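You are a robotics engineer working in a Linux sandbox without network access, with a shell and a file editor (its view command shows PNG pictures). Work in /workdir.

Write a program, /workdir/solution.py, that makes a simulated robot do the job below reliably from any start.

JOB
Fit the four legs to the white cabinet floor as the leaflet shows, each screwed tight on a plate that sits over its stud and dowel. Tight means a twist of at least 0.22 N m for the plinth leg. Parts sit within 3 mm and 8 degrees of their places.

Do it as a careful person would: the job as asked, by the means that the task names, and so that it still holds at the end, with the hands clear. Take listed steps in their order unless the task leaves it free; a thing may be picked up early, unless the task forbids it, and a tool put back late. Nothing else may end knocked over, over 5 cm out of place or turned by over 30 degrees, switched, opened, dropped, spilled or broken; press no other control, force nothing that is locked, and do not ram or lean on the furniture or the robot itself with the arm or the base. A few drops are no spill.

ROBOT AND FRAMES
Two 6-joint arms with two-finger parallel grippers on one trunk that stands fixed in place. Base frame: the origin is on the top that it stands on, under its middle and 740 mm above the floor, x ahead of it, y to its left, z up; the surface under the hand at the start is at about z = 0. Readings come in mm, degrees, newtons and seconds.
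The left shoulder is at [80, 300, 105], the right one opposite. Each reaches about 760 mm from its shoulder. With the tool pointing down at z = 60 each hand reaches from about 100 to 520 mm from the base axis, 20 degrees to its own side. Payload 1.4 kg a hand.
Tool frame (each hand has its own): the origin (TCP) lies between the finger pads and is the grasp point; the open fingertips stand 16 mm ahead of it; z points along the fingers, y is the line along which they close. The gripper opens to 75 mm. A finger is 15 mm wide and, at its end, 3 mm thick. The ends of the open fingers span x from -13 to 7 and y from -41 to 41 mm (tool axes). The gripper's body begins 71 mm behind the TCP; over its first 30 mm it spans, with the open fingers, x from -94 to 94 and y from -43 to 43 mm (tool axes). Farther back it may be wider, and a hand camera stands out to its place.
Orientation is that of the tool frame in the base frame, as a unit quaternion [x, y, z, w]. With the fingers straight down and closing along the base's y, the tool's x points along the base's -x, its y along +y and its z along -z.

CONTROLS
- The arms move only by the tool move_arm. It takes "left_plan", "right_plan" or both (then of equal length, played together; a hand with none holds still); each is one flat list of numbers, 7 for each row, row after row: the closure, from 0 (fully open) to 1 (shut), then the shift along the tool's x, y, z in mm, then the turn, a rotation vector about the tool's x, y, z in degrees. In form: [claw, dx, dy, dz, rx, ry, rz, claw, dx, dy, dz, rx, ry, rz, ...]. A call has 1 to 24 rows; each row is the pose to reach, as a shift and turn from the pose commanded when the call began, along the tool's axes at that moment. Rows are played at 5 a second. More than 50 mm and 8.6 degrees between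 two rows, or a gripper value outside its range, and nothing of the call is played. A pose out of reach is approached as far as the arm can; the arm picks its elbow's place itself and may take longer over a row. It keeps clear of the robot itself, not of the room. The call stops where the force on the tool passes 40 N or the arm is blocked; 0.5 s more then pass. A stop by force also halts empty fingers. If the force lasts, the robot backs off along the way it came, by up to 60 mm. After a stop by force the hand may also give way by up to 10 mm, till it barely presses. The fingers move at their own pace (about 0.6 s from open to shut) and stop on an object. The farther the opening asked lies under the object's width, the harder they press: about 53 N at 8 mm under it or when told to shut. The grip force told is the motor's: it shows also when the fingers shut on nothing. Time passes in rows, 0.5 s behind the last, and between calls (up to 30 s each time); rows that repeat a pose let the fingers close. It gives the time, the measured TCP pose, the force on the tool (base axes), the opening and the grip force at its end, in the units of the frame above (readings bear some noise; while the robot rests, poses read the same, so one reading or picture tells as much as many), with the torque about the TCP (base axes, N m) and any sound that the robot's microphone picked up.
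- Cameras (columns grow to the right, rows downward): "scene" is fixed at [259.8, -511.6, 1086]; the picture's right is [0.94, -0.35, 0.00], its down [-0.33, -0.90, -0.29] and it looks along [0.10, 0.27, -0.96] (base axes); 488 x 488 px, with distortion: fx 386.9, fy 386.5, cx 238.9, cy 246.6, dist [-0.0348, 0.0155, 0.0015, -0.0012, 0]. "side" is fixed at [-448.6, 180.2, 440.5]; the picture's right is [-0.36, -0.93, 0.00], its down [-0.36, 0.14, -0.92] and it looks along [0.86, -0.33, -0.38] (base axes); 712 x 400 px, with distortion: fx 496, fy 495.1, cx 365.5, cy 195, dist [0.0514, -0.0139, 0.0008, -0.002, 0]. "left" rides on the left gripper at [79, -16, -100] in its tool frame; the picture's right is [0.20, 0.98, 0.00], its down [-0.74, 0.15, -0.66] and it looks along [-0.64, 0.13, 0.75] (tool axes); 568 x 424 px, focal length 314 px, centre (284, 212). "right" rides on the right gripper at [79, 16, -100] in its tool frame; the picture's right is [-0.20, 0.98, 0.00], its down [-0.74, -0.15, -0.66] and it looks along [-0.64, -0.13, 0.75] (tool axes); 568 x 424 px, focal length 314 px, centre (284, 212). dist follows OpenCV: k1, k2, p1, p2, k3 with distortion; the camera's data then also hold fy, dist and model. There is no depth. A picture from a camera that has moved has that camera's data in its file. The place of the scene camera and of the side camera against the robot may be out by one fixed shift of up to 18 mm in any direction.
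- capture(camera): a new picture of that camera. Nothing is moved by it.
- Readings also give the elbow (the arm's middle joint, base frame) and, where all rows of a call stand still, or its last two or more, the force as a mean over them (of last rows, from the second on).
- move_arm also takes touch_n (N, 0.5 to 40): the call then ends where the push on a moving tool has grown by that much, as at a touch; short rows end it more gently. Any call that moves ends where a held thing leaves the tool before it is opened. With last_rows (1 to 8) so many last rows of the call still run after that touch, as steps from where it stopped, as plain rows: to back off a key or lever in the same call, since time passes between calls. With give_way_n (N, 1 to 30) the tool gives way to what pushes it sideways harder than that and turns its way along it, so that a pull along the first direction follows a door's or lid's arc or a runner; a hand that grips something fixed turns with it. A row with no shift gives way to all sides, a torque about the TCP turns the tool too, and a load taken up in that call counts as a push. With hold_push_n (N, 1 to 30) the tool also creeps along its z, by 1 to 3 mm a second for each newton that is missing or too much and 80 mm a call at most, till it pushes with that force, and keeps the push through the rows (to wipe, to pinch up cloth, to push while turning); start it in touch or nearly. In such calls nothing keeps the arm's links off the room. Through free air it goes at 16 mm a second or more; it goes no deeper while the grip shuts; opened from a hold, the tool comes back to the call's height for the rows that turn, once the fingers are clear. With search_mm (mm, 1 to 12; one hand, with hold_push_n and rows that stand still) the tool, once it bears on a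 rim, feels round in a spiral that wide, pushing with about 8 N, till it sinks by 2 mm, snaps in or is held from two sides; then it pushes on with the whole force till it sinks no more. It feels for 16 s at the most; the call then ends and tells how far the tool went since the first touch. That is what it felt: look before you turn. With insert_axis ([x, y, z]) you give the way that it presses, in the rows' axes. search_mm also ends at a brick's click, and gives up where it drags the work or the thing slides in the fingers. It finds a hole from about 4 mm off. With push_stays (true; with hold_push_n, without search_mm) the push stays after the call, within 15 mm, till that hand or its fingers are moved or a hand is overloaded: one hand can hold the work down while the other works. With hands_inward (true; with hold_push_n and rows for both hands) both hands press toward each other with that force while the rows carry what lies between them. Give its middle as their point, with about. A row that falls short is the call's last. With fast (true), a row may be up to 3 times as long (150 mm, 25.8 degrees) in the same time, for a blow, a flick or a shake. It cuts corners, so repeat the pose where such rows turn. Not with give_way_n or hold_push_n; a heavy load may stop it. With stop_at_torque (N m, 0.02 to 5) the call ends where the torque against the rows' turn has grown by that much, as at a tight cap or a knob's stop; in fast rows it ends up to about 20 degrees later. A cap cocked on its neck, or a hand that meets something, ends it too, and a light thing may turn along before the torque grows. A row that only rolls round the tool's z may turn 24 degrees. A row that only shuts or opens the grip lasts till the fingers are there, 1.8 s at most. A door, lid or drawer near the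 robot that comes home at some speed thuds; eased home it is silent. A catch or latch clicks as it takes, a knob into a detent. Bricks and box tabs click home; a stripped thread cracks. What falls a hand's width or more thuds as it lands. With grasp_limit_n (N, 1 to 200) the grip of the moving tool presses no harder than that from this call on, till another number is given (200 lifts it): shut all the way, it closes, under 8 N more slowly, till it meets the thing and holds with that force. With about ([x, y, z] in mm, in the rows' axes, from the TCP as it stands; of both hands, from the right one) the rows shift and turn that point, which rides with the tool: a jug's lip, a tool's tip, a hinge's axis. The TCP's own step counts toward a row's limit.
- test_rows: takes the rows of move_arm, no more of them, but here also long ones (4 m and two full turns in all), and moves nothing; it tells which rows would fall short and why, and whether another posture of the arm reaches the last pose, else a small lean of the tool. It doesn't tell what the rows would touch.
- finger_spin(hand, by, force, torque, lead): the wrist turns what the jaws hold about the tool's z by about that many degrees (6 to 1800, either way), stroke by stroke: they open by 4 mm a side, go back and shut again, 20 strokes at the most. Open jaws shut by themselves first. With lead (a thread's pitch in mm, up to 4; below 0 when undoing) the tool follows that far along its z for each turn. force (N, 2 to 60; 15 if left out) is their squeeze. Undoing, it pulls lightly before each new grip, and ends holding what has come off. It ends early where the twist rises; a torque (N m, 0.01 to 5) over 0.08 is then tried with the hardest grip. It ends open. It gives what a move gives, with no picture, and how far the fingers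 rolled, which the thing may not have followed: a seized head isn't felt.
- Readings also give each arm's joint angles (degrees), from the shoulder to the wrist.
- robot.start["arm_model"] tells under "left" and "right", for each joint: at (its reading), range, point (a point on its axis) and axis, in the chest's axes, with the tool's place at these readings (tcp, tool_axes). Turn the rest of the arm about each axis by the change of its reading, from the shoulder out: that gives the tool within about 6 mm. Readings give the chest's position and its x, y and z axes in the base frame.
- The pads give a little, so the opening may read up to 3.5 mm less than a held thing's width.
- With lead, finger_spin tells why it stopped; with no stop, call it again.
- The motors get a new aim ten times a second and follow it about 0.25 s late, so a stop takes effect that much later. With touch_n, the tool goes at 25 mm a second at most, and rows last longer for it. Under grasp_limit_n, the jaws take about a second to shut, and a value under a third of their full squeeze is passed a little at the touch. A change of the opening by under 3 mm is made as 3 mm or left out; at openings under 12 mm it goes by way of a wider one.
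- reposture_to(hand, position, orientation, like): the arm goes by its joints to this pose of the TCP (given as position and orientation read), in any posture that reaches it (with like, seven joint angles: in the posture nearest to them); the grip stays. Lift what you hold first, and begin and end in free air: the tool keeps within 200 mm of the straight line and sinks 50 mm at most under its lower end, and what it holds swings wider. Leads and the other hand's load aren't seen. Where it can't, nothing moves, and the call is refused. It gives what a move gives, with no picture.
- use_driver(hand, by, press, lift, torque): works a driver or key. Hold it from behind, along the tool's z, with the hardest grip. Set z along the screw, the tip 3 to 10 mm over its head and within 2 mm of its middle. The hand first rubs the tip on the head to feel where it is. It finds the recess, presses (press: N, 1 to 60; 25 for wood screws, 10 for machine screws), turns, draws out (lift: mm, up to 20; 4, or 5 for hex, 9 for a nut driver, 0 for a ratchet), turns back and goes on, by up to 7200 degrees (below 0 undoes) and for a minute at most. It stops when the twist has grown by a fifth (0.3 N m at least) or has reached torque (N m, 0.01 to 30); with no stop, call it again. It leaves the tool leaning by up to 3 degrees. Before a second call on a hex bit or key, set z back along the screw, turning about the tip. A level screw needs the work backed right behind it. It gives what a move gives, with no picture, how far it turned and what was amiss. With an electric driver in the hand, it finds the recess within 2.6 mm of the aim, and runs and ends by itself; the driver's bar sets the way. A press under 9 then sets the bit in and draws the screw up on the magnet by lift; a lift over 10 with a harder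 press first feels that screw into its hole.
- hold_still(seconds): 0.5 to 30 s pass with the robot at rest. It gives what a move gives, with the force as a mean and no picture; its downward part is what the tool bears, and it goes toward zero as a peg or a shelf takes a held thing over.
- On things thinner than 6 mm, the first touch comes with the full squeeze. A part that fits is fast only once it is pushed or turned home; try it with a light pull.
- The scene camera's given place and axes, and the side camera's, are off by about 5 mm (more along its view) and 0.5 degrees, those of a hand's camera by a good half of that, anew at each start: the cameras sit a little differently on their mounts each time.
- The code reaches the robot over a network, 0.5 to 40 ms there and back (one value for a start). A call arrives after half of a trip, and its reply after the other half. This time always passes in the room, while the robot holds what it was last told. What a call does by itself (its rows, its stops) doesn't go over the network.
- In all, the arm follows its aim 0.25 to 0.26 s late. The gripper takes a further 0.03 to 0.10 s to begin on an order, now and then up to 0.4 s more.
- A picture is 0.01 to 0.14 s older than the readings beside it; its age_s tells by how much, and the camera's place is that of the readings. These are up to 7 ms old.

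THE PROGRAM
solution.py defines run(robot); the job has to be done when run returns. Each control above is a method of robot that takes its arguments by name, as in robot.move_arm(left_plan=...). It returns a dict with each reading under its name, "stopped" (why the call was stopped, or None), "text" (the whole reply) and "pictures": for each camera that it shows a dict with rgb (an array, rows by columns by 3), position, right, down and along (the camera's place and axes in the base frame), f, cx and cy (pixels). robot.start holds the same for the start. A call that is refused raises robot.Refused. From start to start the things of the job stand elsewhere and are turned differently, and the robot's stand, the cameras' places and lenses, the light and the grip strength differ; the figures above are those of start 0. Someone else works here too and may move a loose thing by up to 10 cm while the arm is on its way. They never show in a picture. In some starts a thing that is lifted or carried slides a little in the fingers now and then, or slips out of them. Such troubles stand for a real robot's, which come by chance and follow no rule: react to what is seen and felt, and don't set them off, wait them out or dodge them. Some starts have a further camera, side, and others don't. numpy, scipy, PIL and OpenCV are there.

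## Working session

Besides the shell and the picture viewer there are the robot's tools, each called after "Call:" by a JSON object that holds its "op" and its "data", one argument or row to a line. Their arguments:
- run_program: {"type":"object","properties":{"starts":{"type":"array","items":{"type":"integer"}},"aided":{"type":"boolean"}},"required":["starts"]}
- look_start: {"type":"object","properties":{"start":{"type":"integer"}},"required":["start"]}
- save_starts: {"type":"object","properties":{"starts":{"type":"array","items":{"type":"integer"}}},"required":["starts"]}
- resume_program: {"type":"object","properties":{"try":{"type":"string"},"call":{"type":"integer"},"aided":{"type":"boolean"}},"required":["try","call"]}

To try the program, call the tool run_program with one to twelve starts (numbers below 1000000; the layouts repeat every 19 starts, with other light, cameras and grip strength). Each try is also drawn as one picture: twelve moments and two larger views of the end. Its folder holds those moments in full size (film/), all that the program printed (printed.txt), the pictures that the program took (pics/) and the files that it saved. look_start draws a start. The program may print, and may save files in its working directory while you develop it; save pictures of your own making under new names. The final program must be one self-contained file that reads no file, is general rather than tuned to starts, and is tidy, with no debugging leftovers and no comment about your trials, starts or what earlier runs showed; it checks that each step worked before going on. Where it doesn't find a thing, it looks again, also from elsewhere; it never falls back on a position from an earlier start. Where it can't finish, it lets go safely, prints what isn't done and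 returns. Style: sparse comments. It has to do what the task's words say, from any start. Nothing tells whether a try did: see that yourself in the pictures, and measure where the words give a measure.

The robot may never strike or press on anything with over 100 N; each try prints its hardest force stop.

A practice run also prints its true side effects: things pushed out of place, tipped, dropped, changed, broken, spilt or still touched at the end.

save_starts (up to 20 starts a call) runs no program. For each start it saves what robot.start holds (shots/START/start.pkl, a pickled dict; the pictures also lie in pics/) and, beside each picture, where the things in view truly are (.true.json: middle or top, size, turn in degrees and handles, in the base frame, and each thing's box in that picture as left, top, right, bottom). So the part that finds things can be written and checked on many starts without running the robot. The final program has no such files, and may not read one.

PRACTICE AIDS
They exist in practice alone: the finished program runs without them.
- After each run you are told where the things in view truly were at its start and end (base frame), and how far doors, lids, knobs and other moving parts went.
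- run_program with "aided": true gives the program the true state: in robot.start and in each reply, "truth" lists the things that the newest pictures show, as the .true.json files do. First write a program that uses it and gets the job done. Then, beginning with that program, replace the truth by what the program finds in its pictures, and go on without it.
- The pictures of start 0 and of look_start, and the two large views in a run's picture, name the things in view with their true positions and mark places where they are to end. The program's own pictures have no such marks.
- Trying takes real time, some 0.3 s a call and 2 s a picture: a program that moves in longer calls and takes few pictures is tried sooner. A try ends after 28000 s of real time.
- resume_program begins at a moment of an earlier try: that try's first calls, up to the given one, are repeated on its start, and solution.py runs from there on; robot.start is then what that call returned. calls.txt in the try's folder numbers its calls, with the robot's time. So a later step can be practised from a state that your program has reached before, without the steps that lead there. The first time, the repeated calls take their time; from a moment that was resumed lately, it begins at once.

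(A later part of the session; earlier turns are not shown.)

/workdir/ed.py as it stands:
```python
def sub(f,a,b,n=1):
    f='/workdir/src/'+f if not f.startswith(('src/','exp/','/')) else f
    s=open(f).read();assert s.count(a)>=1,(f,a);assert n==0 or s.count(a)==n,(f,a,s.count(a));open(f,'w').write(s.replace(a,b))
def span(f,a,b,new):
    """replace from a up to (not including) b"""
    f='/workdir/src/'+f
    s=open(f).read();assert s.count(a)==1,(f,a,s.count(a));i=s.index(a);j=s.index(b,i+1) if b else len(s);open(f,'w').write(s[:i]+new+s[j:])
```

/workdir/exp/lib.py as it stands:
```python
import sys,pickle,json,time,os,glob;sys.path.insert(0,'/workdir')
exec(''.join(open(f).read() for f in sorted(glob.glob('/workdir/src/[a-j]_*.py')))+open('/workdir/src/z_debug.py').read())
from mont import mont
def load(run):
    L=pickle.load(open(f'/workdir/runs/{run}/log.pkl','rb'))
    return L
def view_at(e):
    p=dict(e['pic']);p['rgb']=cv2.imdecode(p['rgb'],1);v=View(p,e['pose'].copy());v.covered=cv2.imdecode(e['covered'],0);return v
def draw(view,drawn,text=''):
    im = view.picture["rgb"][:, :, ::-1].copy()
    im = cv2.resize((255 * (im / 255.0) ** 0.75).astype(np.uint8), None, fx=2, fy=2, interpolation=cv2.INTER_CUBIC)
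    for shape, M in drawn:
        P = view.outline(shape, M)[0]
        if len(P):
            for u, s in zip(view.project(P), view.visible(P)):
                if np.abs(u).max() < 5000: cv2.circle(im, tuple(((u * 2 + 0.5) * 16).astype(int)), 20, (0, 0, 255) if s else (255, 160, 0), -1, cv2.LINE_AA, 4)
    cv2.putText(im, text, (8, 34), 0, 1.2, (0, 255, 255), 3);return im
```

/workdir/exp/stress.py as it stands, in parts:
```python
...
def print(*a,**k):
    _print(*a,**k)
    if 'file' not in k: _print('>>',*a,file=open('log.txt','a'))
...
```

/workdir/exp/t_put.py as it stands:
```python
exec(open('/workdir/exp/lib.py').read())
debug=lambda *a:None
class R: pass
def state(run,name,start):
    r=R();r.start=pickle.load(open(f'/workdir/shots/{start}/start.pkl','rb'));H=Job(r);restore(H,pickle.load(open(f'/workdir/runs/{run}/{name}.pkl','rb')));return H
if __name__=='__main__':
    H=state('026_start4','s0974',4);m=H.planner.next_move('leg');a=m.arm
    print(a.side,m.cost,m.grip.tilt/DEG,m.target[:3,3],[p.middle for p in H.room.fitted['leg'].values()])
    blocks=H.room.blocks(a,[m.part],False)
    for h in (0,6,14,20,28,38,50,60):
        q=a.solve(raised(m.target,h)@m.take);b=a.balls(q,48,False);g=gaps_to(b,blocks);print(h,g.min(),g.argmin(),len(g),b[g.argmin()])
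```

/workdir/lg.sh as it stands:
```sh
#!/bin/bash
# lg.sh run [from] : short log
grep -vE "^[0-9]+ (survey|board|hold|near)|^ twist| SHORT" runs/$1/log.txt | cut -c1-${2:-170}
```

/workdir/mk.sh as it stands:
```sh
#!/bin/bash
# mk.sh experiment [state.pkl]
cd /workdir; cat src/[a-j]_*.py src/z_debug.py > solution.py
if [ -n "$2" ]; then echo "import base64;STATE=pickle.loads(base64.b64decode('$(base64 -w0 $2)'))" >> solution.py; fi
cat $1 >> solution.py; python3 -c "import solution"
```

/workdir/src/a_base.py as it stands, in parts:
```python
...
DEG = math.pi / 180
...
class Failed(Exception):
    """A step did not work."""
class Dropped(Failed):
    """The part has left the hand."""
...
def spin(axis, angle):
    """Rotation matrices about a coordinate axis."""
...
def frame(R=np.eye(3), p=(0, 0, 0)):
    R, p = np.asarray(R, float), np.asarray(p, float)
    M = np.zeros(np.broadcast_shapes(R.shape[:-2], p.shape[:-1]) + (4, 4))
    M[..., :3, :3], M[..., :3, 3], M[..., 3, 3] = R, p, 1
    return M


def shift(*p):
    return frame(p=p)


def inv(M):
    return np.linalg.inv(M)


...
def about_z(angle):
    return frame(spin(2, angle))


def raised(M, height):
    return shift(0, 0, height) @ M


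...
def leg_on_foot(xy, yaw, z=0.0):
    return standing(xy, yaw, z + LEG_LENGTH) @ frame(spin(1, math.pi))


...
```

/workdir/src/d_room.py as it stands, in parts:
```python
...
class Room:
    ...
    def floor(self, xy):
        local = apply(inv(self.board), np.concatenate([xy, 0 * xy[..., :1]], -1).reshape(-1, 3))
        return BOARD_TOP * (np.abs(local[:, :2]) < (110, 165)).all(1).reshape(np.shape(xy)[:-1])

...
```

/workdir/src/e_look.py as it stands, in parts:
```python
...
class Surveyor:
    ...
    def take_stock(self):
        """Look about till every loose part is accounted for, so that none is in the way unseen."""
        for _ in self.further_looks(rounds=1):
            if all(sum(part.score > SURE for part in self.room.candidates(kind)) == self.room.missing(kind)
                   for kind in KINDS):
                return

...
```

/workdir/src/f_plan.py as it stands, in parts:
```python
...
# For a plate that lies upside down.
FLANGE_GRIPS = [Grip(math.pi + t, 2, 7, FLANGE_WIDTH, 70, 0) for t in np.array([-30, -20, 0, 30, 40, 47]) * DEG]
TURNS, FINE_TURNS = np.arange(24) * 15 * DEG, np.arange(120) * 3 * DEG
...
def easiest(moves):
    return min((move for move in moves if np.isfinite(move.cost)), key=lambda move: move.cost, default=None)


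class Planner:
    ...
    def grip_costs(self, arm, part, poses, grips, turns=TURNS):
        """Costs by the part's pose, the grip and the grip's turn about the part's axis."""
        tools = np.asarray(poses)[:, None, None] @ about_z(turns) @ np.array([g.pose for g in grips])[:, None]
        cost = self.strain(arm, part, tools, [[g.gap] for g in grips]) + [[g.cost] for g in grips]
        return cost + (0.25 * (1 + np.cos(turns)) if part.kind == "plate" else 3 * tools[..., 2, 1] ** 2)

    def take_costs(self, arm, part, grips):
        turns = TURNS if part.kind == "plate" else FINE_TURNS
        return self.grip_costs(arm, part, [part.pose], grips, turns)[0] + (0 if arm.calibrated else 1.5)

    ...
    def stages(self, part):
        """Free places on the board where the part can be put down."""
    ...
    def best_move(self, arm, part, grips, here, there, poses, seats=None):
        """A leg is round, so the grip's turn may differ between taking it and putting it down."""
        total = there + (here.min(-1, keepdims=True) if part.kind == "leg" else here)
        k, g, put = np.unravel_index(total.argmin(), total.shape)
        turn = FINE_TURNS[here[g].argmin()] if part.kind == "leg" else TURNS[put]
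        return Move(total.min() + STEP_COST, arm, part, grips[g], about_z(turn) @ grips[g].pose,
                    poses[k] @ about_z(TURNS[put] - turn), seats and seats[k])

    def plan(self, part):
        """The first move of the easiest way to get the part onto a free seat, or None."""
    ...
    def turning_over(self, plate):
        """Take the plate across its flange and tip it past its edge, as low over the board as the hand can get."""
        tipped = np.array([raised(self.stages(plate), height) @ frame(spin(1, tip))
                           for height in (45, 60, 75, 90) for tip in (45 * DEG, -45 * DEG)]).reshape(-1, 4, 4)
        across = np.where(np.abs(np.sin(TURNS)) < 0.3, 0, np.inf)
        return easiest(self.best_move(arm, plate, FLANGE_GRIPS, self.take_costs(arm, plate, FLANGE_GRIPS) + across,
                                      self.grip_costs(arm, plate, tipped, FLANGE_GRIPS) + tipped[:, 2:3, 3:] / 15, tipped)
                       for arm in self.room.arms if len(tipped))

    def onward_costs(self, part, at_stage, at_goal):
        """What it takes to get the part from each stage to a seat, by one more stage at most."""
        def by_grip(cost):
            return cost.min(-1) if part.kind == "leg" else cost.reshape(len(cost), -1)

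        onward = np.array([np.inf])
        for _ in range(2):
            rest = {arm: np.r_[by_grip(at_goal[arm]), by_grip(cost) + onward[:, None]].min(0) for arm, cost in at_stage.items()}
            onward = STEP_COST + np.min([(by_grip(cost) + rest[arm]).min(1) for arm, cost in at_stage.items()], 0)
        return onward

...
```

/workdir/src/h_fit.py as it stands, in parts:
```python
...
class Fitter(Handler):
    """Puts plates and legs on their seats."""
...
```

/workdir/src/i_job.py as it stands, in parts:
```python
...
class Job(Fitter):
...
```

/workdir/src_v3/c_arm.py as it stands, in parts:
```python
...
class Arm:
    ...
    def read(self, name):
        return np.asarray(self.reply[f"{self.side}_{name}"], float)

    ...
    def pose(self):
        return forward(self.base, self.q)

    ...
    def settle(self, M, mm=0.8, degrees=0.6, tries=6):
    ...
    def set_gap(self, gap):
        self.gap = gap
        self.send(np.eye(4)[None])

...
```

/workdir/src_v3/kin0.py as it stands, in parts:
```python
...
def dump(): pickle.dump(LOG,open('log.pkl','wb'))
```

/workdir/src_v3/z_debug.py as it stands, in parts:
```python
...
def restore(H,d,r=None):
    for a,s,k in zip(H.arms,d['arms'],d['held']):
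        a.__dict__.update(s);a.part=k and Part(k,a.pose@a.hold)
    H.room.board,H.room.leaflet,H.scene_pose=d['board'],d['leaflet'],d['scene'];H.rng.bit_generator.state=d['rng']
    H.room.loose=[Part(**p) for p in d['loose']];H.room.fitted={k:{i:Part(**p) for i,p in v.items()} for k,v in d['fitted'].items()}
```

```bash
cd /workdir; ./lg.sh 027_start1 170 | grep -v "arrive\|^ stud\|^ felt\|^ dowel" | head -70
```

```text
 MOVE left plate [225. 141.  27.] cost 3.0 tilt 0 h 13 seat 0 [394. 212.  18.] t 80.30
0 locate left plate 1.00 1.00 [-2.99 -1.33 -1.24] [-1.   34.76]
 MOVE left plate [ 95. -85.   9.] cost 3.3 tilt 0 h 13 seat 2 [250. 212.  18.] t 87.70
1 locate left plate 0.99 1.00 [-1.29 -5.02  3.07] [1.   3.05]
 grip left 38.20 [-0.84  0.56 -0.57  0.23 -0.07 -0.11] [-0.85  0.65 -0.63  0.12 -0.11 -0.21] [ 0.7 -0.5  0.3]
9 check left 0.90 1.00 [-0.28  0.22  0.12 -0.11 -0.11 -0.38]
 MOVE left plate [189. 576.   9.] cost 3.0 tilt 0 h 13 seat 0 [394. 212.  18.] t 139.60
10 locate left plate 1.00 1.00 [-7.52  5.19  1.44] [1.   1.45]
 MOVE left plate [181. 581.   9.] cost 3.0 tilt 0 h 13 seat 0 [394. 212.  18.] t 149.80
11 locate left plate 1.00 1.00 [ 1.66 -0.76  1.1 ] [1.   1.11]
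 grip left 38.40 [-0.69  0.25  1.23 -0.29 -0.02  0.24] [-0.58  0.55  0.94 -0.29 -0.02 -0.01] [0.9 1.8 0.6]
20 check left 0.93 1.00 [-0.15 -0.64  0.45 -0.45  0.13 -0.04]
 MOVE right plate [ 463. -313.    9.] cost 6.2 tilt 0 h 13 seat 3 [250. -12.  18.] t 221.30
 calibrated right [ 8.32 21.91 -0.55 -0.18  0.08 -0.91 -0.91  1.86  1.5   0.04  0.19  0.1  -3.24  3.08 -0.68  0.3  -0.24 -0.04] 1.56
 MOVE right plate [ 463. -313.    9.] cost 3.2 tilt 0 h 13 seat 3 [250. -12.  18.] t 257.70
28 locate right plate 0.95 1.00 [-8.21 -6.3  -4.56] [ 1.   -4.57]
 grip right 38.40 [ 0.48 -0.64  0.25  0.21  0.03 -0.15] [ 0.1  -0.44 -0.63 -0.09  0.23  0.02] [-0.1  0.9  2.3]
36 check right 0.86 1.00 [-1.88  1.34 -1.5  -0.06  0.26 -0.91]
 MOVE right plate [226. 145.  27.] cost 3.3 tilt 10 h 14 seat 1 [394. -12.  18.] t 494.50
60 locate right plate 0.30 1.00 [-7.15 -0.85 12.24] [ 1.   30.33]
>> Trying again: the plate is not where it was seen.
 MOVE right plate [225. 141.  27.] cost 3.7 tilt 0 h 13 seat 1 [394. -12.  18.] t 521.20
62 locate right plate 0.97 1.00 [-4.97  0.04 -1.79] [-1.  34.2]
 MOVE right plate [229. 139.  30.] cost 3.8 tilt 0 h 13 seat 1 [394. -12.  18.] t 606.50
72 locate right plate 1.00 1.00 [-9.23  1.67 -5.21] [-1.   34.24]
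 MOVE left plate [218. 158.  10.] cost 5.8 tilt -10 h 14 seat 1 [394. -12.  18.] t 1050.40
127 locate left plate 0.98 0.90 [  2.54 -18.6   16.02] [-1.   34.54]
 MOVE right plate [224. 130.  24.] cost 3.7 tilt 10 h 14 seat 1 [394. -12.  18.] t 1129.90
137 locate right plate 1.00 1.00 [-4.18 11.27  2.3 ] [-1.   35.37]
 MOVE right plate [224. 131.  27.] cost 3.6 tilt 10 h 14 seat 1 [394. -12.  18.] t 1200.00
145 locate right plate 1.00 1.00 [-3.26  9.71 -0.49] [-1.   35.13]
 MOVE left plate [227. 148.  28.] cost 3.8 tilt -10 h 14 seat 1 [394. -12.  18.] t 1314.40
158 locate left plate 0.97 0.95 [-6.42 -7.76 -1.98] [-1.   35.29]
 MOVE left plate [214. 114.  10.] cost 7.0 tilt 20 h 15 seat 1 [394. -12.  18.] t 1612.00
196 locate left plate 0.38 1.00 [10.53 12.16  5.19] [1.  6.5]
>> Trying again: the plate is not where it was seen.
 MOVE right plate [225. 141.  27.] cost 3.7 tilt 0 h 13 seat 1 [394. -12.  18.] t 1642.70
198 locate right plate 0.99 1.00 [-5.08 -0.05 -1.33] [-1.   34.66]
 MEET right fall short: row 18, 19, 20, 21, 22, 23, 24 (row 18: the arm would meet the robot's body; short by 21.0 mm and 6.0 degrees; another posture of the arm reaches 
 MOVE right plate [226. 133.  25.] cost 3.7 tilt 10 h 14 seat 1 [394. -12.  18.] t 2008.30
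244 locate right plate 1.00 1.00 [-4.97  7.6   1.31] [-1.   35.09]
 MOVE right plate [221. 131.  27.] cost 3.6 tilt 10 h 14 seat 1 [394. -12.  18.] t 2150.80
262 locate right plate 0.98 1.00 [-1.09 10.1  -0.68] [-1.   35.21]
 MOVE right plate [231. 130.  25.] cost 3.7 tilt 0 h 13 seat 1 [394. -12.  18.] t 2585.50
315 locate right plate 0.95 0.92 [-12.38  10.99   1.38] [-1.   34.96]
 MOVE right plate [223. 132.  28.] cost 3.6 tilt 0 h 13 seat 1 [394. -12.  18.] t 2743.50
332 locate right plate 0.96 1.00 [-3.47  9.32 -2.86] [-1.   34.63]
 MOVE right plate [235. 138.  27.] cost 3.7 tilt 0 h 13 seat 1 [394. -12.  18.] t 2890.30
350 locate right plate 0.98 1.00 [-15.78   1.92  -1.29] [-1.   34.36]
 MOVE right plate [227. 132.  28.] cost 3.6 tilt 0 h 13 seat 1 [394. -12.  18.] t 3075.40
372 locate right plate 0.96 1.00 [-7.46  9.61 -1.73] [-1.   34.87]
 MOVE right plate [210. 122.  10.] cost 5.4 tilt 10 h 14 seat 1 [394. -12.  18.] t 3228.60
388 locate right plate 0.10 1.00 [4.21 0.57 0.73] [1.   1.28]
>> Trying again: the plate is not where it was seen.
 MOVE left plate [225. 141.  27.] cost 4.0 tilt -10 h 14 seat 1 [394. -12.  18.] t 3256.20
390 locate left plate 0.89 1.00 [-4.46 -0.34 13.69] [ 1.   31.68]
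 grip left 0.00 [ 0.13  0.88  0.12 -0.18  0.16  0.13] [-0.29  0.95 -1.27 -0.19  0.19 -0.28] [ 0.4 -1.   0.5]
>> Trying again: the fingers did not close on the part.
 MOVE right plate [220. 140.  41.] cost 4.5 tilt -10 h 14 seat 1 [394. -12.  18.] t 3282.00
393 locate right plate 0.87 1.00 [-3.03  0.93  0.58] [ 1.   32.26]
 grip right 0.00 [ 1.17 -0.1   0.04  0.08 -0.1  -0.09] [ 1.17  0.2  -0.25  0.2  -0.21 -0.09] [-0.7 -2.1 -0.9]
>> Trying again: the fingers did not close on the part.
 MOVE right plate [217. 141.  41.] cost 4.5 tilt 0 h 13 seat 1 [394. -12.  18.] t 3314.50
396 locate right plate 0.98 1.00 [  0.87  -7.45 -16.2 ] [-1.   34.06]
 MEET left row 15, 16, 17, 18, 19, 20, 21, 22, 23, 24 (row 15: the arm would meet the robot's body; short by 5.0 mm and 172.0 degrees; another posture of the arm reaches 
 MEET left row 15, 16, 17, 18, 19, 20, 21, 22, 23, 24 (row 15: the arm would meet the robot's body; short by 5.0 mm and 172.0 degrees; another posture of the arm reaches 
 MEET left row 15, 16, 17, 18, 19, 20, 21, 22, 23, 24 (row 15: the arm would meet the robot's body; short by 5.0 mm and 172.0 degrees; another posture of the arm reaches 
 MEET left row 15, 16, 17, 18, 19, 20, 21, 22, 23, 24 (row 15: the arm would meet the robot's body; short by 5.0 mm and 172.0 degrees; another posture of the arm reaches 
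 MOVE right plate [224. 138.  27.] cost 4.0 tilt 0 h 13 seat 1 [394. -12.  18.] t 3753.10
449 locate right plate 0.98 1.00 [-6.47 -3.86 -1.27] [-1.   34.45]
```

```bash
cd /workdir && cat > exp/t_over.py <<'E'
exec(open('/workdir/exp/t_put.py').read().split("if __name__")[0])
H=state('027_start1','s0087',1);P=H.planner
plate=[p for p in H.room.loose if p.pose[2,2]<0][0];print(plate.pose.round(2))
for arm in H.arms[:1]:
    c=P.take_costs(arm,plate,FLANGE_GRIPS);print(c[:,[0,1,11,12,13,23]])
    for tip in (45,55,65):
      for h in (45,60,75,90,105,120):
        T=np.array([raised(P.stages(plate),h)@frame(spin(1,s*tip*DEG)) for s in (1,-1)]).reshape(-1,4,4)
        c=P.grip_costs(arm,plate,T,FLANGE_GRIPS)[...,[0,1,11,12,13,23]];print(tip,h,c.min((0,2)))
E
python3 exp/t_over.py
```

```text
[[ -0.7    0.71  -0.01 221.64]
 [  0.71   0.7   -0.02 139.59]
 [ -0.01  -0.02  -1.    34.76]
 [  0.     0.     0.     1.  ]]
[[ inf  inf  inf  inf  inf  inf]
 [ inf  inf  inf  inf  inf 5.21]
 [0.55 0.54  inf  inf  inf 0.55]
 [0.7  0.68  inf  inf  inf 0.69]
 [0.73 0.7   inf  inf  inf 0.71]
 [0.81 0.84  inf  inf  inf 0.75]]
45 45 [inf inf inf inf inf inf]
45 60 [inf inf inf inf inf inf]
45 75 [inf inf inf inf inf inf]
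45 90 [inf inf inf inf inf inf]
45 105 [inf inf inf inf inf inf]
45 120 [inf inf inf inf inf inf]
55 45 [inf inf inf inf inf inf]
55 60 [inf inf inf inf inf inf]
55 75 [inf inf inf inf inf inf]
55 90 [ inf  inf  inf  inf 5.97 0.26]
55 105 [ inf  inf  inf  inf 1.15 0.06]
55 120 [0.62  inf  inf  inf 1.09 0.06]
65 45 [ inf  inf  inf  inf  inf 8.44]
65 60 [ inf  inf  inf  inf  inf 0.79]
65 75 [ inf  inf  inf  inf 3.27 0.1 ]
65 90 [0.3   inf  inf 6.47 0.04 0.  ]
65 105 [ 0.11 10.71   inf  1.15  0.    0.  ]
65 120 [0.   0.63  inf 1.09 0.   0.  ]
```

```bash
cd /workdir && python3 - <<'E'
from ed import *
span('f_plan.py','        tipped = np.array(','    def onward_costs(','''        stages = self.stages(plate)
        tipped = np.vstack([raised(stages, height) @ frame(spin(1, way * tip * DEG))
                            for height, tip in ((52, 66), (60, 64), (72, 62), (86, 60)) for way in (1, -1)])
        across = np.where(np.abs(np.sin(TURNS)) < 0.3, 0, np.inf)
        moves = []
        for arm in self.room.arms if len(stages) else ():
            here = self.take_costs(arm, plate, FLANGE_GRIPS) + across
            there = self.grip_costs(arm, plate, tipped, FLANGE_GRIPS) + tipped[:, 2:3, 3:] / 12
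            moves.append(self.best_move(arm, plate, FLANGE_GRIPS, here, there, tipped))
        return easiest(moves)

''')
sub('f_plan.py','np.array([-30, -20, 0, 30, 40, 47])','np.array([-28, 30, 40, 44, 48])')
E
cat > exp/t_over.py <<'E'
exec(open('/workdir/exp/t_put.py').read().split("if __name__")[0])
H=state('027_start1','s0087',1);P=H.planner
plate=[p for p in H.room.loose if p.pose[2,2]<0][0];M=plate.pose
for a in H.arms:a.calibrated=True
for yaw in range(0,360,30):
    plate.pose=M@about_z(yaw*DEG);t=time.time();m=P.plan(plate)
    print(yaw,m and (m.arm.side,round(m.cost,1),round(m.grip.tilt/DEG-180),m.target[:3,3].round(),m.target[2,:3].round(2)),'%.1f'%(time.time()-t))
E
python3 exp/t_over.py
```

```text
0 ('right', np.float64(10.0), 48, array([262., 132.,  70.]), array([-0.91,  0.  ,  0.41])) 0.6
30 ('left', np.float64(11.1), 48, array([262., 132.,  70.]), array([0.91, 0.  , 0.41])) 0.5
60 ('right', np.float64(9.4), 48, array([262., 132.,  70.]), array([-0.91,  0.  ,  0.41])) 0.5
90 ('right', np.float64(9.3), 48, array([262., 132.,  70.]), array([-0.91,  0.  ,  0.41])) 0.5
120 ('right', np.float64(9.4), 48, array([262., 132.,  70.]), array([-0.91,  0.  ,  0.41])) 0.5
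150 ('left', np.float64(9.9), 48, array([262., 132.,  70.]), array([-0.91,  0.  ,  0.41])) 0.5
180 ('left', np.float64(10.0), 48, array([262., 132.,  70.]), array([-0.91,  0.  ,  0.41])) 0.5
210 ('left', np.float64(10.1), 48, array([262., 132.,  70.]), array([-0.91,  0.  ,  0.41])) 0.5
240 ('right', np.float64(10.4), 48, array([262., 132.,  70.]), array([0.91, 0.  , 0.41])) 0.5
270 ('right', np.float64(10.3), 48, array([262., 132.,  70.]), array([0.91, 0.  , 0.41])) 0.5
300 ('right', np.float64(10.4), 48, array([262., 132.,  70.]), array([0.91, 0.  , 0.41])) 0.5
330 ('left', np.float64(10.9), 48, array([262., 132.,  70.]), array([0.91, 0.  , 0.41])) 0.5
```

```bash
cd /workdir && cat > exp/plates.py <<'E'

_run=run
_print=print
def print(*a,**k):
    _print(*a,**k)
    if 'file' not in k: _print('>>',*a,file=open('log.txt','a'))
_next=Job.next_move
def next_move(self,kind):
    if kind=='leg' or max(a.reply['t'] for a in self.arms)>T0+700: raise Failed('end of the test')
    return _next(self,kind)
Job.next_move=next_move
def run(robot):
    global T0;T0=robot.start['t']
    if 'STATE' in globals(): Job.first_look=lambda self:restore(self,STATE)
    try: _run(robot)
    finally: dump()
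E
./mk.sh exp/plates.py runs/026_start1/s0080.pkl && echo ok
```

```text
ok
```

Call:
{"op": "resume_program", "data": {
  "try": "026_start1",
  "call": 61
}}

```text
start 1: the program ran to its end; ended at 412 s after 316 calls; force stops 0; side effects: none; picture: runs/028_start1/film.png
truly, at the start (base frame, mm): leg plate middle [113.0, 146.0, 9.0], turned -141.0 degrees; leg plate middle [163.0, 552.0, 9.0], turned -148.0 degrees; leg plate middle [453.0, -330.0, 9.0], turned 28.0 degrees; leg plate middle [76.0, -96.0, 9.0], turned 90.0 degrees; plinth leg middle [364.0, 535.0, 20.0], turned 98.0 degrees; plinth leg middle [227.0, 272.0, 20.0], turned 58.0 degrees; plinth leg middle [391.0, -235.0, 20.0], turned -123.0 degrees; plinth leg middle [144.0, -134.0, 20.0], turned 28.0 degrees; leg stand middle [328.0, 415.0, 13.0], turned -67.0 degrees; leg stand middle [244.0, -198.0, 13.0], turned -67.0 degrees; leaflet middle [557.0, 116.0, 133.0], turned -84.0 degrees; brad box middle [670.0, -480.0, 18.0], turned -73.0 degrees
truly, at the end (base frame, mm): leg plate middle [233.0, 201.0, 27.0], turned 91.0 degrees; leg plate middle [377.0, -41.0, 27.0], turned -90.0 degrees; leg plate middle [233.0, -41.0, 27.0], turned -90.0 degrees; leg plate middle [377.0, 202.0, 27.0], turned 90.0 degrees; plinth leg middle [364.0, 535.0, 20.0], turned 98.0 degrees; plinth leg middle [227.0, 272.0, 20.0], turned 58.0 degrees; plinth leg middle [391.0, -235.0, 20.0], turned -123.0 degrees; plinth leg middle [144.0, -134.0, 20.0], turned 28.0 degrees; leg stand middle [328.0, 415.0, 13.0], turned -67.0 degrees
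Trying again: no free way for the left arm.
Giving up: end of the test.
Not done: 4 leg(s) not fitted.
```

```bash
cd /workdir && ./lg.sh 028_start1 170 | grep -v "arrive\|^ stud\|^ felt\|^ dowel" | head -40
```

```text
 MOVE left plate [225. 141.  27.] cost 3.0 tilt 0 h 13 seat 0 [394. 212.  18.] t 80.30
0 locate left plate 1.00 1.00 [-3.31 -1.49 -1.26] [-1.   34.73]
 MOVE left plate [221. 139.  26.] cost 11.0 tilt 228 h 2 seat None [262. 132.  70.] t 87.70
 MEET left 14, 15, 16, 17, 18, 19, 20, 21, 22, 23, 24 (row 10: the arm would meet the robot's body; short by 2.0 mm and 5.0 degrees; no clear posture reaches the last pos
 MEET left 14, 15, 16, 17, 18, 19, 20, 21, 22, 23, 24 (row 10: the arm would meet the robot's body; short by 2.0 mm and 5.0 degrees; no clear posture reaches the last pos
 MEET left 14, 15, 16, 17, 18, 19, 20, 21, 22, 23, 24 (row 10: the arm would meet the robot's body; short by 2.0 mm and 5.0 degrees; no clear posture reaches the last pos
 MEET left 14, 15, 16, 17, 18, 19, 20, 21, 22, 23, 24 (row 10: the arm would meet the robot's body; short by 2.0 mm and 5.0 degrees; no clear posture reaches the last pos
>> Trying again: no free way for the left arm.
 MOVE right plate [221. 139.  26.] cost 11.6 tilt 228 h 2 seat None [262. 132.  70.] t 97.60
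 calibrated right [ 9.1  21.59 -0.18 -0.08  0.43 -1.6  -0.52  1.86  1.81  0.05  0.21  0.16 -3.39  3.14 -0.71  0.32 -0.21 -0.03] 1.46
 MOVE right plate [221. 139.  26.] cost 10.1 tilt 228 h 2 seat None [262. 132.  70.] t 131.30
10 locate right plate 0.93 1.00 [-0.57  4.46  1.11] [-1.   35.84]
 grip right 50.70 [ 0.35  0.64 -1.66  0.02 -0.24 -0.01] [ 0.36  0.34 -1.26  0.05 -0.3   0.13] [ 1.   0.2 -1.1]
 MOVE left plate [230. 129.  27.] cost 3.1 tilt 0 h 13 seat 2 [250. 212.  18.] t 167.20
14 locate left plate 0.99 1.00 [-0.93 -2.5   0.57] [ 1.   18.56]
 grip left 37.00 [ 0.05 -0.19  0.09  0.05  0.09  0.14] [ 0.22  0.69 -1.09  0.21 -0.23  0.15] [-0.2  0.9  0.7]
22 check left 0.93 1.00 [ 0.35  0.25  0.79 -0.51  0.12  0.54]
 MOVE left plate [ 95. -85.   9.] cost 3.4 tilt 10 h 14 seat 0 [394. 212.  18.] t 221.80
23 locate left plate 1.00 1.00 [-0.88 -5.95  3.59] [1.   3.58]
 grip left 37.00 [-0.26  0.58 -1.17  0.13 -0.25 -0.13] [-0.16  0.58 -1.45  0.05 -0.28  0.24] [-0.1 -0.7  1.8]
31 check left 0.90 1.00 [-0.27  0.82  0.57 -0.19  0.04 -0.48]
 MOVE right plate [ 463. -313.    9.] cost 3.2 tilt 0 h 13 seat 3 [250. -12.  18.] t 269.80
32 locate right plate 0.96 1.00 [-6.13 -4.65 -4.31] [ 1.   -4.32]
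 grip right 38.40 [ 0.38 -0.55  0.23  0.13 -0.15  0.19] [-0.29  0.86 -0.34  0.06 -0.07  0.03] [ 1.  -1.2  0.5]
40 check right 0.82 1.00 [ 0.12 -0.75  0.11  0.17  0.47  0.08]
 MOVE left plate [189. 576.   9.] cost 3.8 tilt -10 h 14 seat 1 [394. -12.  18.] t 335.40
41 locate left plate 0.99 1.00 [-6.72  3.22  2.95] [1.   2.95]
 MOVE left plate [182. 579.   9.] cost 3.7 tilt -10 h 14 seat 1 [394. -12.  18.] t 348.50
42 locate left plate 1.00 1.00 [0.45 0.47 2.79] [1.   2.79]
 grip left 37.00 [0.27 0.58 0.19 0.15 0.07 0.2 ] [-0.47  0.7  -1.04 -0.09  0.05 -0.01] [1.4 1.5 0.3]
52 check left 0.93 1.00 [ 0.19  0.52  0.26 -0.02  0.11 -0.21]
>> Giving up: end of the test.
>> Not done: 4 leg(s) not fitted.
```

```bash
cd /workdir && grep -n " 144.0 s" runs/026_start14/calls.txt; grep -n " 938.5 s" runs/026_start4/calls.txt; ./mk.sh exp/plates.py runs/026_start14/s0144.pkl && echo ok
```

```text
111:111 144.0 s move_arm
806:806 938.5 s move_arm
807:807 938.5 s capture
ok
```

Call:
{"op": "resume_program", "data": {
  "try": "026_start14",
  "call": 111
}}

```text
start 14: the program ran to its end; ended at 441 s after 291 calls; force stops 0; side effects: none; picture: runs/029_start14/film.png
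truly, at the start (base frame, mm): leg plate middle [185.0, -97.0, 9.0], turned 19.0 degrees; leg plate middle [456.0, 50.0, 9.0], turned -8.0 degrees; leg plate middle [432.0, -729.0, 9.0], turned -2.0 degrees; leg plate middle [446.0, -541.0, 9.0], turned 7.0 degrees; plinth leg middle [88.0, 39.0, 20.0], turned 113.0 degrees; plinth leg middle [402.0, -102.0, 20.0], turned 22.0 degrees; plinth leg middle [116.0, -773.0, 20.0], turned -112.0 degrees; plinth leg middle [221.0, -552.0, 20.0], turned -91.0 degrees; leaflet middle [575.0, -247.0, 133.0], turned -88.0 degrees; pine offcut middle [620.0, 260.0, 10.0], turned -121.0 degrees; leg stand middle [321.0, -21.0, 13.0], turned -114.0 degrees; leg stand middle [250.0, -685.0, 13.0], turned -90.0 degrees
truly, at the end (base frame, mm): leg plate middle [328.0, -442.0, 27.0], turned -90.0 degrees; leg plate middle [183.0, -442.0, 27.0], turned -90.0 degrees; leg plate middle [183.0, -199.0, 27.0], turned 88.0 degrees; leg plate middle [327.0, -198.0, 27.0], turned 91.0 degrees; plinth leg middle [88.0, 39.0, 20.0], turned 113.0 degrees; plinth leg middle [402.0, -102.0, 20.0], turned 22.0 degrees; plinth leg middle [116.0, -773.0, 20.0], turned -112.0 degrees; plinth leg middle [221.0, -552.0, 20.0], turned -91.0 degrees; leg stand middle [250.0, -685.0, 13.0], turned -90.0 degrees; top slat middle [260.0, 870.0, 8.0], turned 0.0 degrees
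Giving up: end of the test.
Not done: 4 leg(s) not fitted.
```

```bash
cd /workdir && ./lg.sh 029_start14 170 | grep -v "arrive\|^ stud\|^ felt\|^ dowel" | head -40; cat > exp/stock.py <<'E'

_run=run
_print=print
def print(*a,**k):
    _print(*a,**k)
    if 'file' not in k: _print('>>',*a,file=open('log.txt','a'))
def run(robot):
    def first(self): restore(self,STATE);self.take_stock()
    Job.first_look=first
    try: _run(robot)
    finally: dump()
E
./mk.sh exp/stock.py runs/026_start4/s0938.pkl
```

```text
 MOVE right plate [ 387. -322.    9.] cost 3.1 tilt 0 h 13 seat 1 [ 321. -417.   18.] t 144.00
0 locate right plate 0.96 1.00 [-1.87  2.96  7.51] [0.94 8.01]
 MOVE right plate [ 385. -319.   17.] cost 3.5 tilt 20 h 15 seat 1 [ 321. -417.   18.] t 151.10
1 locate right plate 0.97 1.00 [ 0.21 -1.59 -0.48] [0.95 7.52]
 grip right 44.60 [-0.27 -0.06 -0.29  0.09  0.11  0.14] [-0.38  0.07 -1.02  0.2  -0.01  0.02] [ 0.  -0.4  1.6]
 grip right 36.00 [-0.04  0.37  3.58  0.32 -0.12  0.13] [-0.3   0.15  3.34  0.21  0.22  0.13] [-0.9  0.3  0.8]
9 check right 0.90 1.00 [ 0.61 -0.93  0.79 -0.08 -0.31 -0.14]
 MOVE right plate [ 429. -526.    9.] cost 3.1 tilt 0 h 13 seat 0 [ 320. -193.   18.] t 215.00
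10 locate right plate 0.92 1.00 [ 1.65 -3.01  0.87] [1.   0.87]
 grip right 36.10 [-0.71 -0.46 -0.88 -0.01  0.23 -0.09] [ 0.59 -0.68  0.37 -0.15 -0.07  0.17] [0.7 0.7 0.7]
18 check right 0.87 1.00 [ 0.03 -1.39  0.62  0.06  0.36  0.38]
 MOVE right plate [441.  67.   9.] cost 3.8 tilt -10 h 14 seat 3 [ 177. -418.   18.] t 268.90
19 locate right plate 0.94 1.00 [-1.12  3.27  0.36] [1.   0.36]
 grip right 37.10 [ 0.66  0.08  1.42  0.13  0.23 -0.09] [ 0.17  0.13 -0.13  0.1   0.13  0.14] [-0.5  0.2 -0.4]
27 check right 0.93 1.00 [-1.08  0.04  0.73 -0.16  0.18 -0.06]
 MOVE right plate [ 416. -712.    9.] cost 6.7 tilt -30 h 15 seat 2 [ 176. -194.   18.] t 328.90
 STOP right stopped in row 13 (right hand): the arm was blocked;  332.90 [-10.4   7.1  -3.8] [-0.14 -0.1  -0.01] q [-37.1  54.9  36.7  76.5  29.2 -98.4] [ 431. -703.  115
28 locate right plate 0.96 0.78 [  6.25 -11.15   8.82] [1.   8.81]
 MOVE right plate [ 422. -724.   18.] cost 7.9 tilt -30 h 15 seat None [ 249. -337.   18.] t 336.20
29 locate right plate 0.92 1.00 [-2.71  0.77  1.63] [ 1.   10.44]
 grip right 35.80 [-0.7  -0.12 -0.94  0.28  0.01 -0.38] [ 0.64  0.64  0.49  0.11  0.   -0.19] [0.2 0.3 0.5]
 put right [-0.13 -3.27  0.6  -0.96 -0.21  0.39] [-0.2  0.9  4. ]
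 MOVE right plate [ 248. -341.   27.] cost 3.8 tilt 0 h 13 seat 2 [ 176. -194.   18.] t 382.90
33 locate right plate 0.99 1.00 [ 1.6   1.   -0.44] [ 1.   17.57]
 grip right 37.10 [-0.08 -0.05 -0.54 -0.11  0.17 -0.01] [ 0.72  0.32  0.14 -0.03 -0.06 -0.01] [ 0.3 -0.4  0.6]
43 check right 0.92 1.00 [-0.72 -1.31  0.94 -0.5   0.07 -1.84]
>> Giving up: end of the test.
>> Not done: 4 leg(s) not fitted.
```

Call:
{"op": "resume_program", "data": {
  "try": "026_start4",
  "call": 807
}}

```text
start 4: the program ran to its end; ended at 1663 s after 540 calls; force stops 0; side effects: none; picture: runs/030_start4/film.png
truly, at the start (base frame, mm): leg plate middle [33.0, 162.0, 9.0], turned -146.0 degrees; leg plate middle [501.0, 267.0, 9.0], turned -162.0 degrees; leg plate middle [213.0, -462.0, 9.0], turned 112.0 degrees; leg plate middle [181.0, -239.0, 9.0], turned 11.0 degrees; plinth leg middle [303.0, 509.0, 21.0], turned 122.0 degrees; plinth leg middle [208.0, 455.0, 20.0], turned 113.0 degrees; plinth leg middle [338.0, -198.0, 20.0], turned -101.0 degrees; plinth leg middle [524.0, -507.0, 20.0], turned -85.0 degrees; leg stand middle [367.0, -369.0, 13.0], turned -109.0 degrees; leg stand middle [279.0, 389.0, 13.0], turned -91.0 degrees; leaflet middle [642.0, -9.0, 133.0], turned -79.0 degrees; brad box middle [670.0, -530.0, 18.0], turned -73.0 degrees; pine offcut middle [670.0, 610.0, 10.0], turned -121.0 degrees
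truly, at the end (base frame, mm): leg plate middle [233.0, -92.0, 27.0], turned -90.0 degrees; leg plate middle [377.0, 152.0, 27.0], turned 91.0 degrees; leg plate middle [377.0, -91.0, 27.0], turned -90.0 degrees; leg plate middle [233.0, 152.0, 27.0], turned 90.0 degrees; plinth leg middle [233.0, -82.0, 79.0], turned 129.0 degrees; plinth leg middle [377.0, 142.0, 79.0], turned 25.0 degrees; plinth leg middle [233.0, 142.0, 79.0], turned -113.0 degrees; plinth leg middle [377.0, -82.0, 79.0], turned 151.0 degrees; leg stand middle [280.0, 389.0, 13.0], turned -91.0 degrees
All four legs are tight on their plates.
```

```bash
cd /workdir && grep -E "survey|MOVE|>>|locate|tight|STOP.*blocked" runs/030_start4/log.txt | cut -c1-170| head -50
```

```text
0 survey  [('leg', 517.0, -515.0, np.float64(0.78))]
1 survey  [('leg', 517.0, -515.0, np.float64(0.78)), ('leg', 221.0, 533.0, 0.72)]
2 survey  [('leg', 517.0, -515.0, np.float64(0.78)), ('leg', 221.0, 533.0, 0.72)]
3 survey  [('leg', 517.0, -515.0, np.float64(0.78)), ('leg', 221.0, 533.0, 0.72)]
4 survey  [('leg', 517.0, -515.0, np.float64(0.78)), ('leg', 221.0, 533.0, 0.72), ('leg', 327.0, 129.0, 0.81)]
 MOVE left leg [327. 129.  61.] cost 4.6 tilt 8 h 77 seat 0 [376. 131.  36.] t 964.70
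5 locate left leg 0.87 1.00 [ 0.87  0.56 -0.83] [ 1.   17.29]
 tight left 1096.98 49.98 [0.66 0.47 0.8 ] 1172.30
 tight left 1104.48 7.50 [ 0.11 -0.04  0.85] 1183.90
 MOVE left leg [221. 533.  20.] cost 7.7 tilt 68 h 77 seat None [ 302. -101.   18.] t 1188.00
16 locate left leg 0.90 0.91 [-6.7   3.57  0.56] [ 0.16 14.24]
 MOVE right leg [ 306. -106.   60.] cost 4.7 tilt 8 h 77 seat 3 [230. -92.  36.] t 1224.50
20 locate right leg 0.86 1.00 [-3.11 -0.3  -0.87] [ 1.   17.14]
 tight right 1095.85 66.85 [-0.01  0.61  0.85] 1386.90
 tight right 1100.85 5.00 [-0.07  0.31  0.71] 1397.20
 MOVE right leg [ 517. -515.   20.] cost 11.1 tilt 110 h 77 seat None [206. -34.  33.] t 1401.20
28 locate right leg 0.80 0.57 [-2.06 -7.49 -6.05] [0.14 8.12]
 MOVE left leg [244. -11.  38.] cost 8.1 tilt 68 h 77 seat None [233. -20.  18.] t 1439.00
32 locate left leg 0.91 0.81 [-0.51  0.98 -2.8 ] [ 0.13 29.83]
 MOVE right leg [234. -23.  60.] cost 5.0 tilt 16 h 77 seat 1 [374. -93.  36.] t 1482.20
36 locate right leg 0.94 1.00 [-0.35  4.01 -3.71] [ 1.   14.29]
 tight right 1087.91 55.91 [0.26 0.15 0.75] 1639.50
 tight right 1095.41 7.50 [ 0.1  -0.14  0.84] 1651.10
>> All four legs are tight on their plates.
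```

```bash
cd /workdir; grep -H "STOP" runs/02[6-9]_*/log.txt runs/03*/log.txt runs/02[34]_*/printed.txt | grep -v "torque grew\|left the tool" | cut -c1-260; grep -B3 -A4 "arm was blocked" runs/029_start14/log.txt | cut -c1-200; grep -n " 33[0-6]\.[0-9] s\| 328.9 s" runs/029_start14/calls.txt
```

```text
runs/026_start14/log.txt: STOP right stopped in row 24 (right hand): the arm was blocked;  2721.10 [0.3 1.4 0.1] [ 0.03  0.01 -0.1 ] q [ 30.1 -26.1 125.   81.    0.5  55.3] [ 177. -193.  118.]
runs/026_start4/log.txt: STOP left stopped in row 2 (left hand): the arm was blocked (hand on something outside);  1012.70 [1.8 0.1 1.9] [ 0.42 -0.03 -0.04] q [-27.5   0.1 115.1  33.2  55.7  62.6] [334.  26. 137.]
runs/029_start14/log.txt: STOP right stopped in row 13 (right hand): the arm was blocked;  332.90 [-10.4   7.1  -3.8] [-0.14 -0.1  -0.01] q [-37.1  54.9  36.7  76.5  29.2 -98.4] [ 431. -703.  115.]
 dowel right 0.00 [-2.22 -1.31  0.76 -0.44 -0.08 -0.23] [-2.3  6.  13. ] [-2.17 -1.58 -0.02]
27 check right 0.93 1.00 [-1.08  0.04  0.73 -0.16  0.18 -0.06]
 MOVE right plate [ 416. -712.    9.] cost 6.7 tilt -30 h 15 seat 2 [ 176. -194.   18.] t 328.90
 STOP right stopped in row 13 (right hand): the arm was blocked;  332.90 [-10.4   7.1  -3.8] [-0.14 -0.1  -0.01] q [-37.1  54.9  36.7  76.5  29.2 -98.4] [ 431. -703.  115.]
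 arrive right [-3.98  2.19 -1.62  0.33  0.48 -0.22]
28 locate right plate 0.96 0.78 [  6.25 -11.15   8.82] [1.   8.81]
 MOVE right plate [ 422. -724.   18.] cost 7.9 tilt -30 h 15 seat None [ 249. -337.   18.] t 336.20
 arrive right [-0.18  0.83 -0.63  0.39 -0.05  0.11]
296:296 328.9 s hold_still
297:297 328.9 s capture
299:299 332.9 s move_arm
300:300 332.9 s test_rows
301:301 334.0 s move_arm
302:302 335.2 s move_arm
303:303 336.2 s hold_still
304:304 336.2 s capture
```

```bash
cd /workdir && cat > exp/t_foot.py <<'E'
exec(open('/workdir/exp/t_put.py').read().split("if __name__")[0])
H=state('030_start4','s1188',4);P=H.planner;leg=H.room.loose[0]
for xy in ((300,20),(300,330),(200,-300),(480,-400),(150,100),(420,500)):
    xy=np.array(xy,float);leg.pose=leg_on_foot(xy,0,H.room.floor(xy));m=P.plan(leg)
    print(xy,m and (m.arm.side,round(m.cost,1),round(m.grip.tilt/DEG),m.grip.height,m.target[:3,3].round(),m.target[2,2].round(2)))
E
python3 exp/t_foot.py
cat > exp/retight.py <<'E'

_run=run
_print=print
def print(*a,**k):
    _print(*a,**k)
    if 'file' not in k: _print('>>',*a,file=open('log.txt','a'))
S=dict(turns=0,drops=0)
_turn=Fitter.turn_leg;_feel=Fitter.feel_top;_over=Fitter.over_seat
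def turn_leg(self,*a):
    S['turns']+=1
    if S['turns']==3: raise Failed('test: interrupted')
    return _turn(self,*a)
def feel_top(self,arm,expected):
    tip=_feel(self,arm,expected)
    if len(self.room.fitted['leg'])>=2 and S['drops']<3:
        S['drops']+=1;arm.settle(shift(0,0,3)@tip@inv(arm.hold),.5,.5,8);arm.set_gap(62);arm.set_gap(62);debug('DROP',arm.side,None,(),(arm.load-tip)[:3,3])
        raise Dropped('test: dropped over the stud')
    return tip
Fitter.turn_leg,Fitter.feel_top=turn_leg,feel_top
def run(robot):
    def first(self): restore(self,STATE);self.take_stock()
    Job.first_look=first
    try: _run(robot)
    finally: dump()
E
./mk.sh exp/retight.py runs/026_start4/s0938.pkl
```

```text
[300.  20.] ('right', np.float64(12.0), 130, 38, array([206., -34.,  33.]), np.float64(0.13))
[300. 330.] ('left', np.float64(12.1), 130, 38, array([206.,   9.,  33.]), np.float64(0.13))
[ 200. -300.] ('right', np.float64(12.3), 134, 38, array([206., -34.,  33.]), np.float64(0.13))
[ 480. -400.] ('right', np.float64(12.0), 130, 38, array([206., -34.,  33.]), np.float64(0.13))
[150. 100.] ('left', np.float64(12.1), 130, 38, array([206.,   9.,  33.]), np.float64(0.13))
[420. 500.] ('left', np.float64(12.1), 130, 38, array([206.,   9.,  33.]), np.float64(0.13))
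```

Call:
{"op": "resume_program", "data": {
  "try": "026_start4",
  "call": 807
}}

```text
start 4: the program ran to its end; ended at 2703 s after 1114 calls; force stops 0; side effects: none; picture: runs/031_start4/film.png
truly, at the start (base frame, mm): leg plate middle [33.0, 162.0, 9.0], turned -146.0 degrees; leg plate middle [501.0, 267.0, 9.0], turned -162.0 degrees; leg plate middle [213.0, -462.0, 9.0], turned 112.0 degrees; leg plate middle [181.0, -239.0, 9.0], turned 11.0 degrees; plinth leg middle [303.0, 509.0, 21.0], turned 122.0 degrees; plinth leg middle [208.0, 455.0, 20.0], turned 113.0 degrees; plinth leg middle [338.0, -198.0, 20.0], turned -101.0 degrees; plinth leg middle [524.0, -507.0, 20.0], turned -85.0 degrees; leg stand middle [367.0, -369.0, 13.0], turned -109.0 degrees; leg stand middle [279.0, 389.0, 13.0], turned -91.0 degrees; leaflet middle [642.0, -9.0, 133.0], turned -79.0 degrees; brad box middle [670.0, -530.0, 18.0], turned -73.0 degrees; pine offcut middle [670.0, 610.0, 10.0], turned -121.0 degrees
truly, at the end (base frame, mm): leg plate middle [233.0, -92.0, 27.0], turned -90.0 degrees; leg plate middle [377.0, 152.0, 27.0], turned 91.0 degrees; leg plate middle [377.0, -91.0, 27.0], turned -90.0 degrees; leg plate middle [233.0, 152.0, 27.0], turned 90.0 degrees; plinth leg middle [233.0, -82.0, 79.0], turned 128.0 degrees; plinth leg middle [377.0, 142.0, 79.0], turned 9.0 degrees; plinth leg middle [233.0, 142.0, 79.0], turned -113.0 degrees; plinth leg middle [513.0, -38.0, 20.0], turned 39.0 degrees; leg stand middle [280.0, 389.0, 13.0], turned -91.0 degrees
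Trying again: test: interrupted.
Trying again: test: dropped over the stud.
Trying again: the leg slipped out of the right hand.
Trying again: test: dropped over the stud.
Trying again: the leg is not seen on its stud.
Trying again: the leg is not seen on its stud.
Trying again: test: dropped over the stud.
Trying again: the leg is not seen on its stud.
Trying again: the leg is not seen on its stud.
Giving up: no further leg was found within reach.
Not done: 1 leg(s) not fitted.
```

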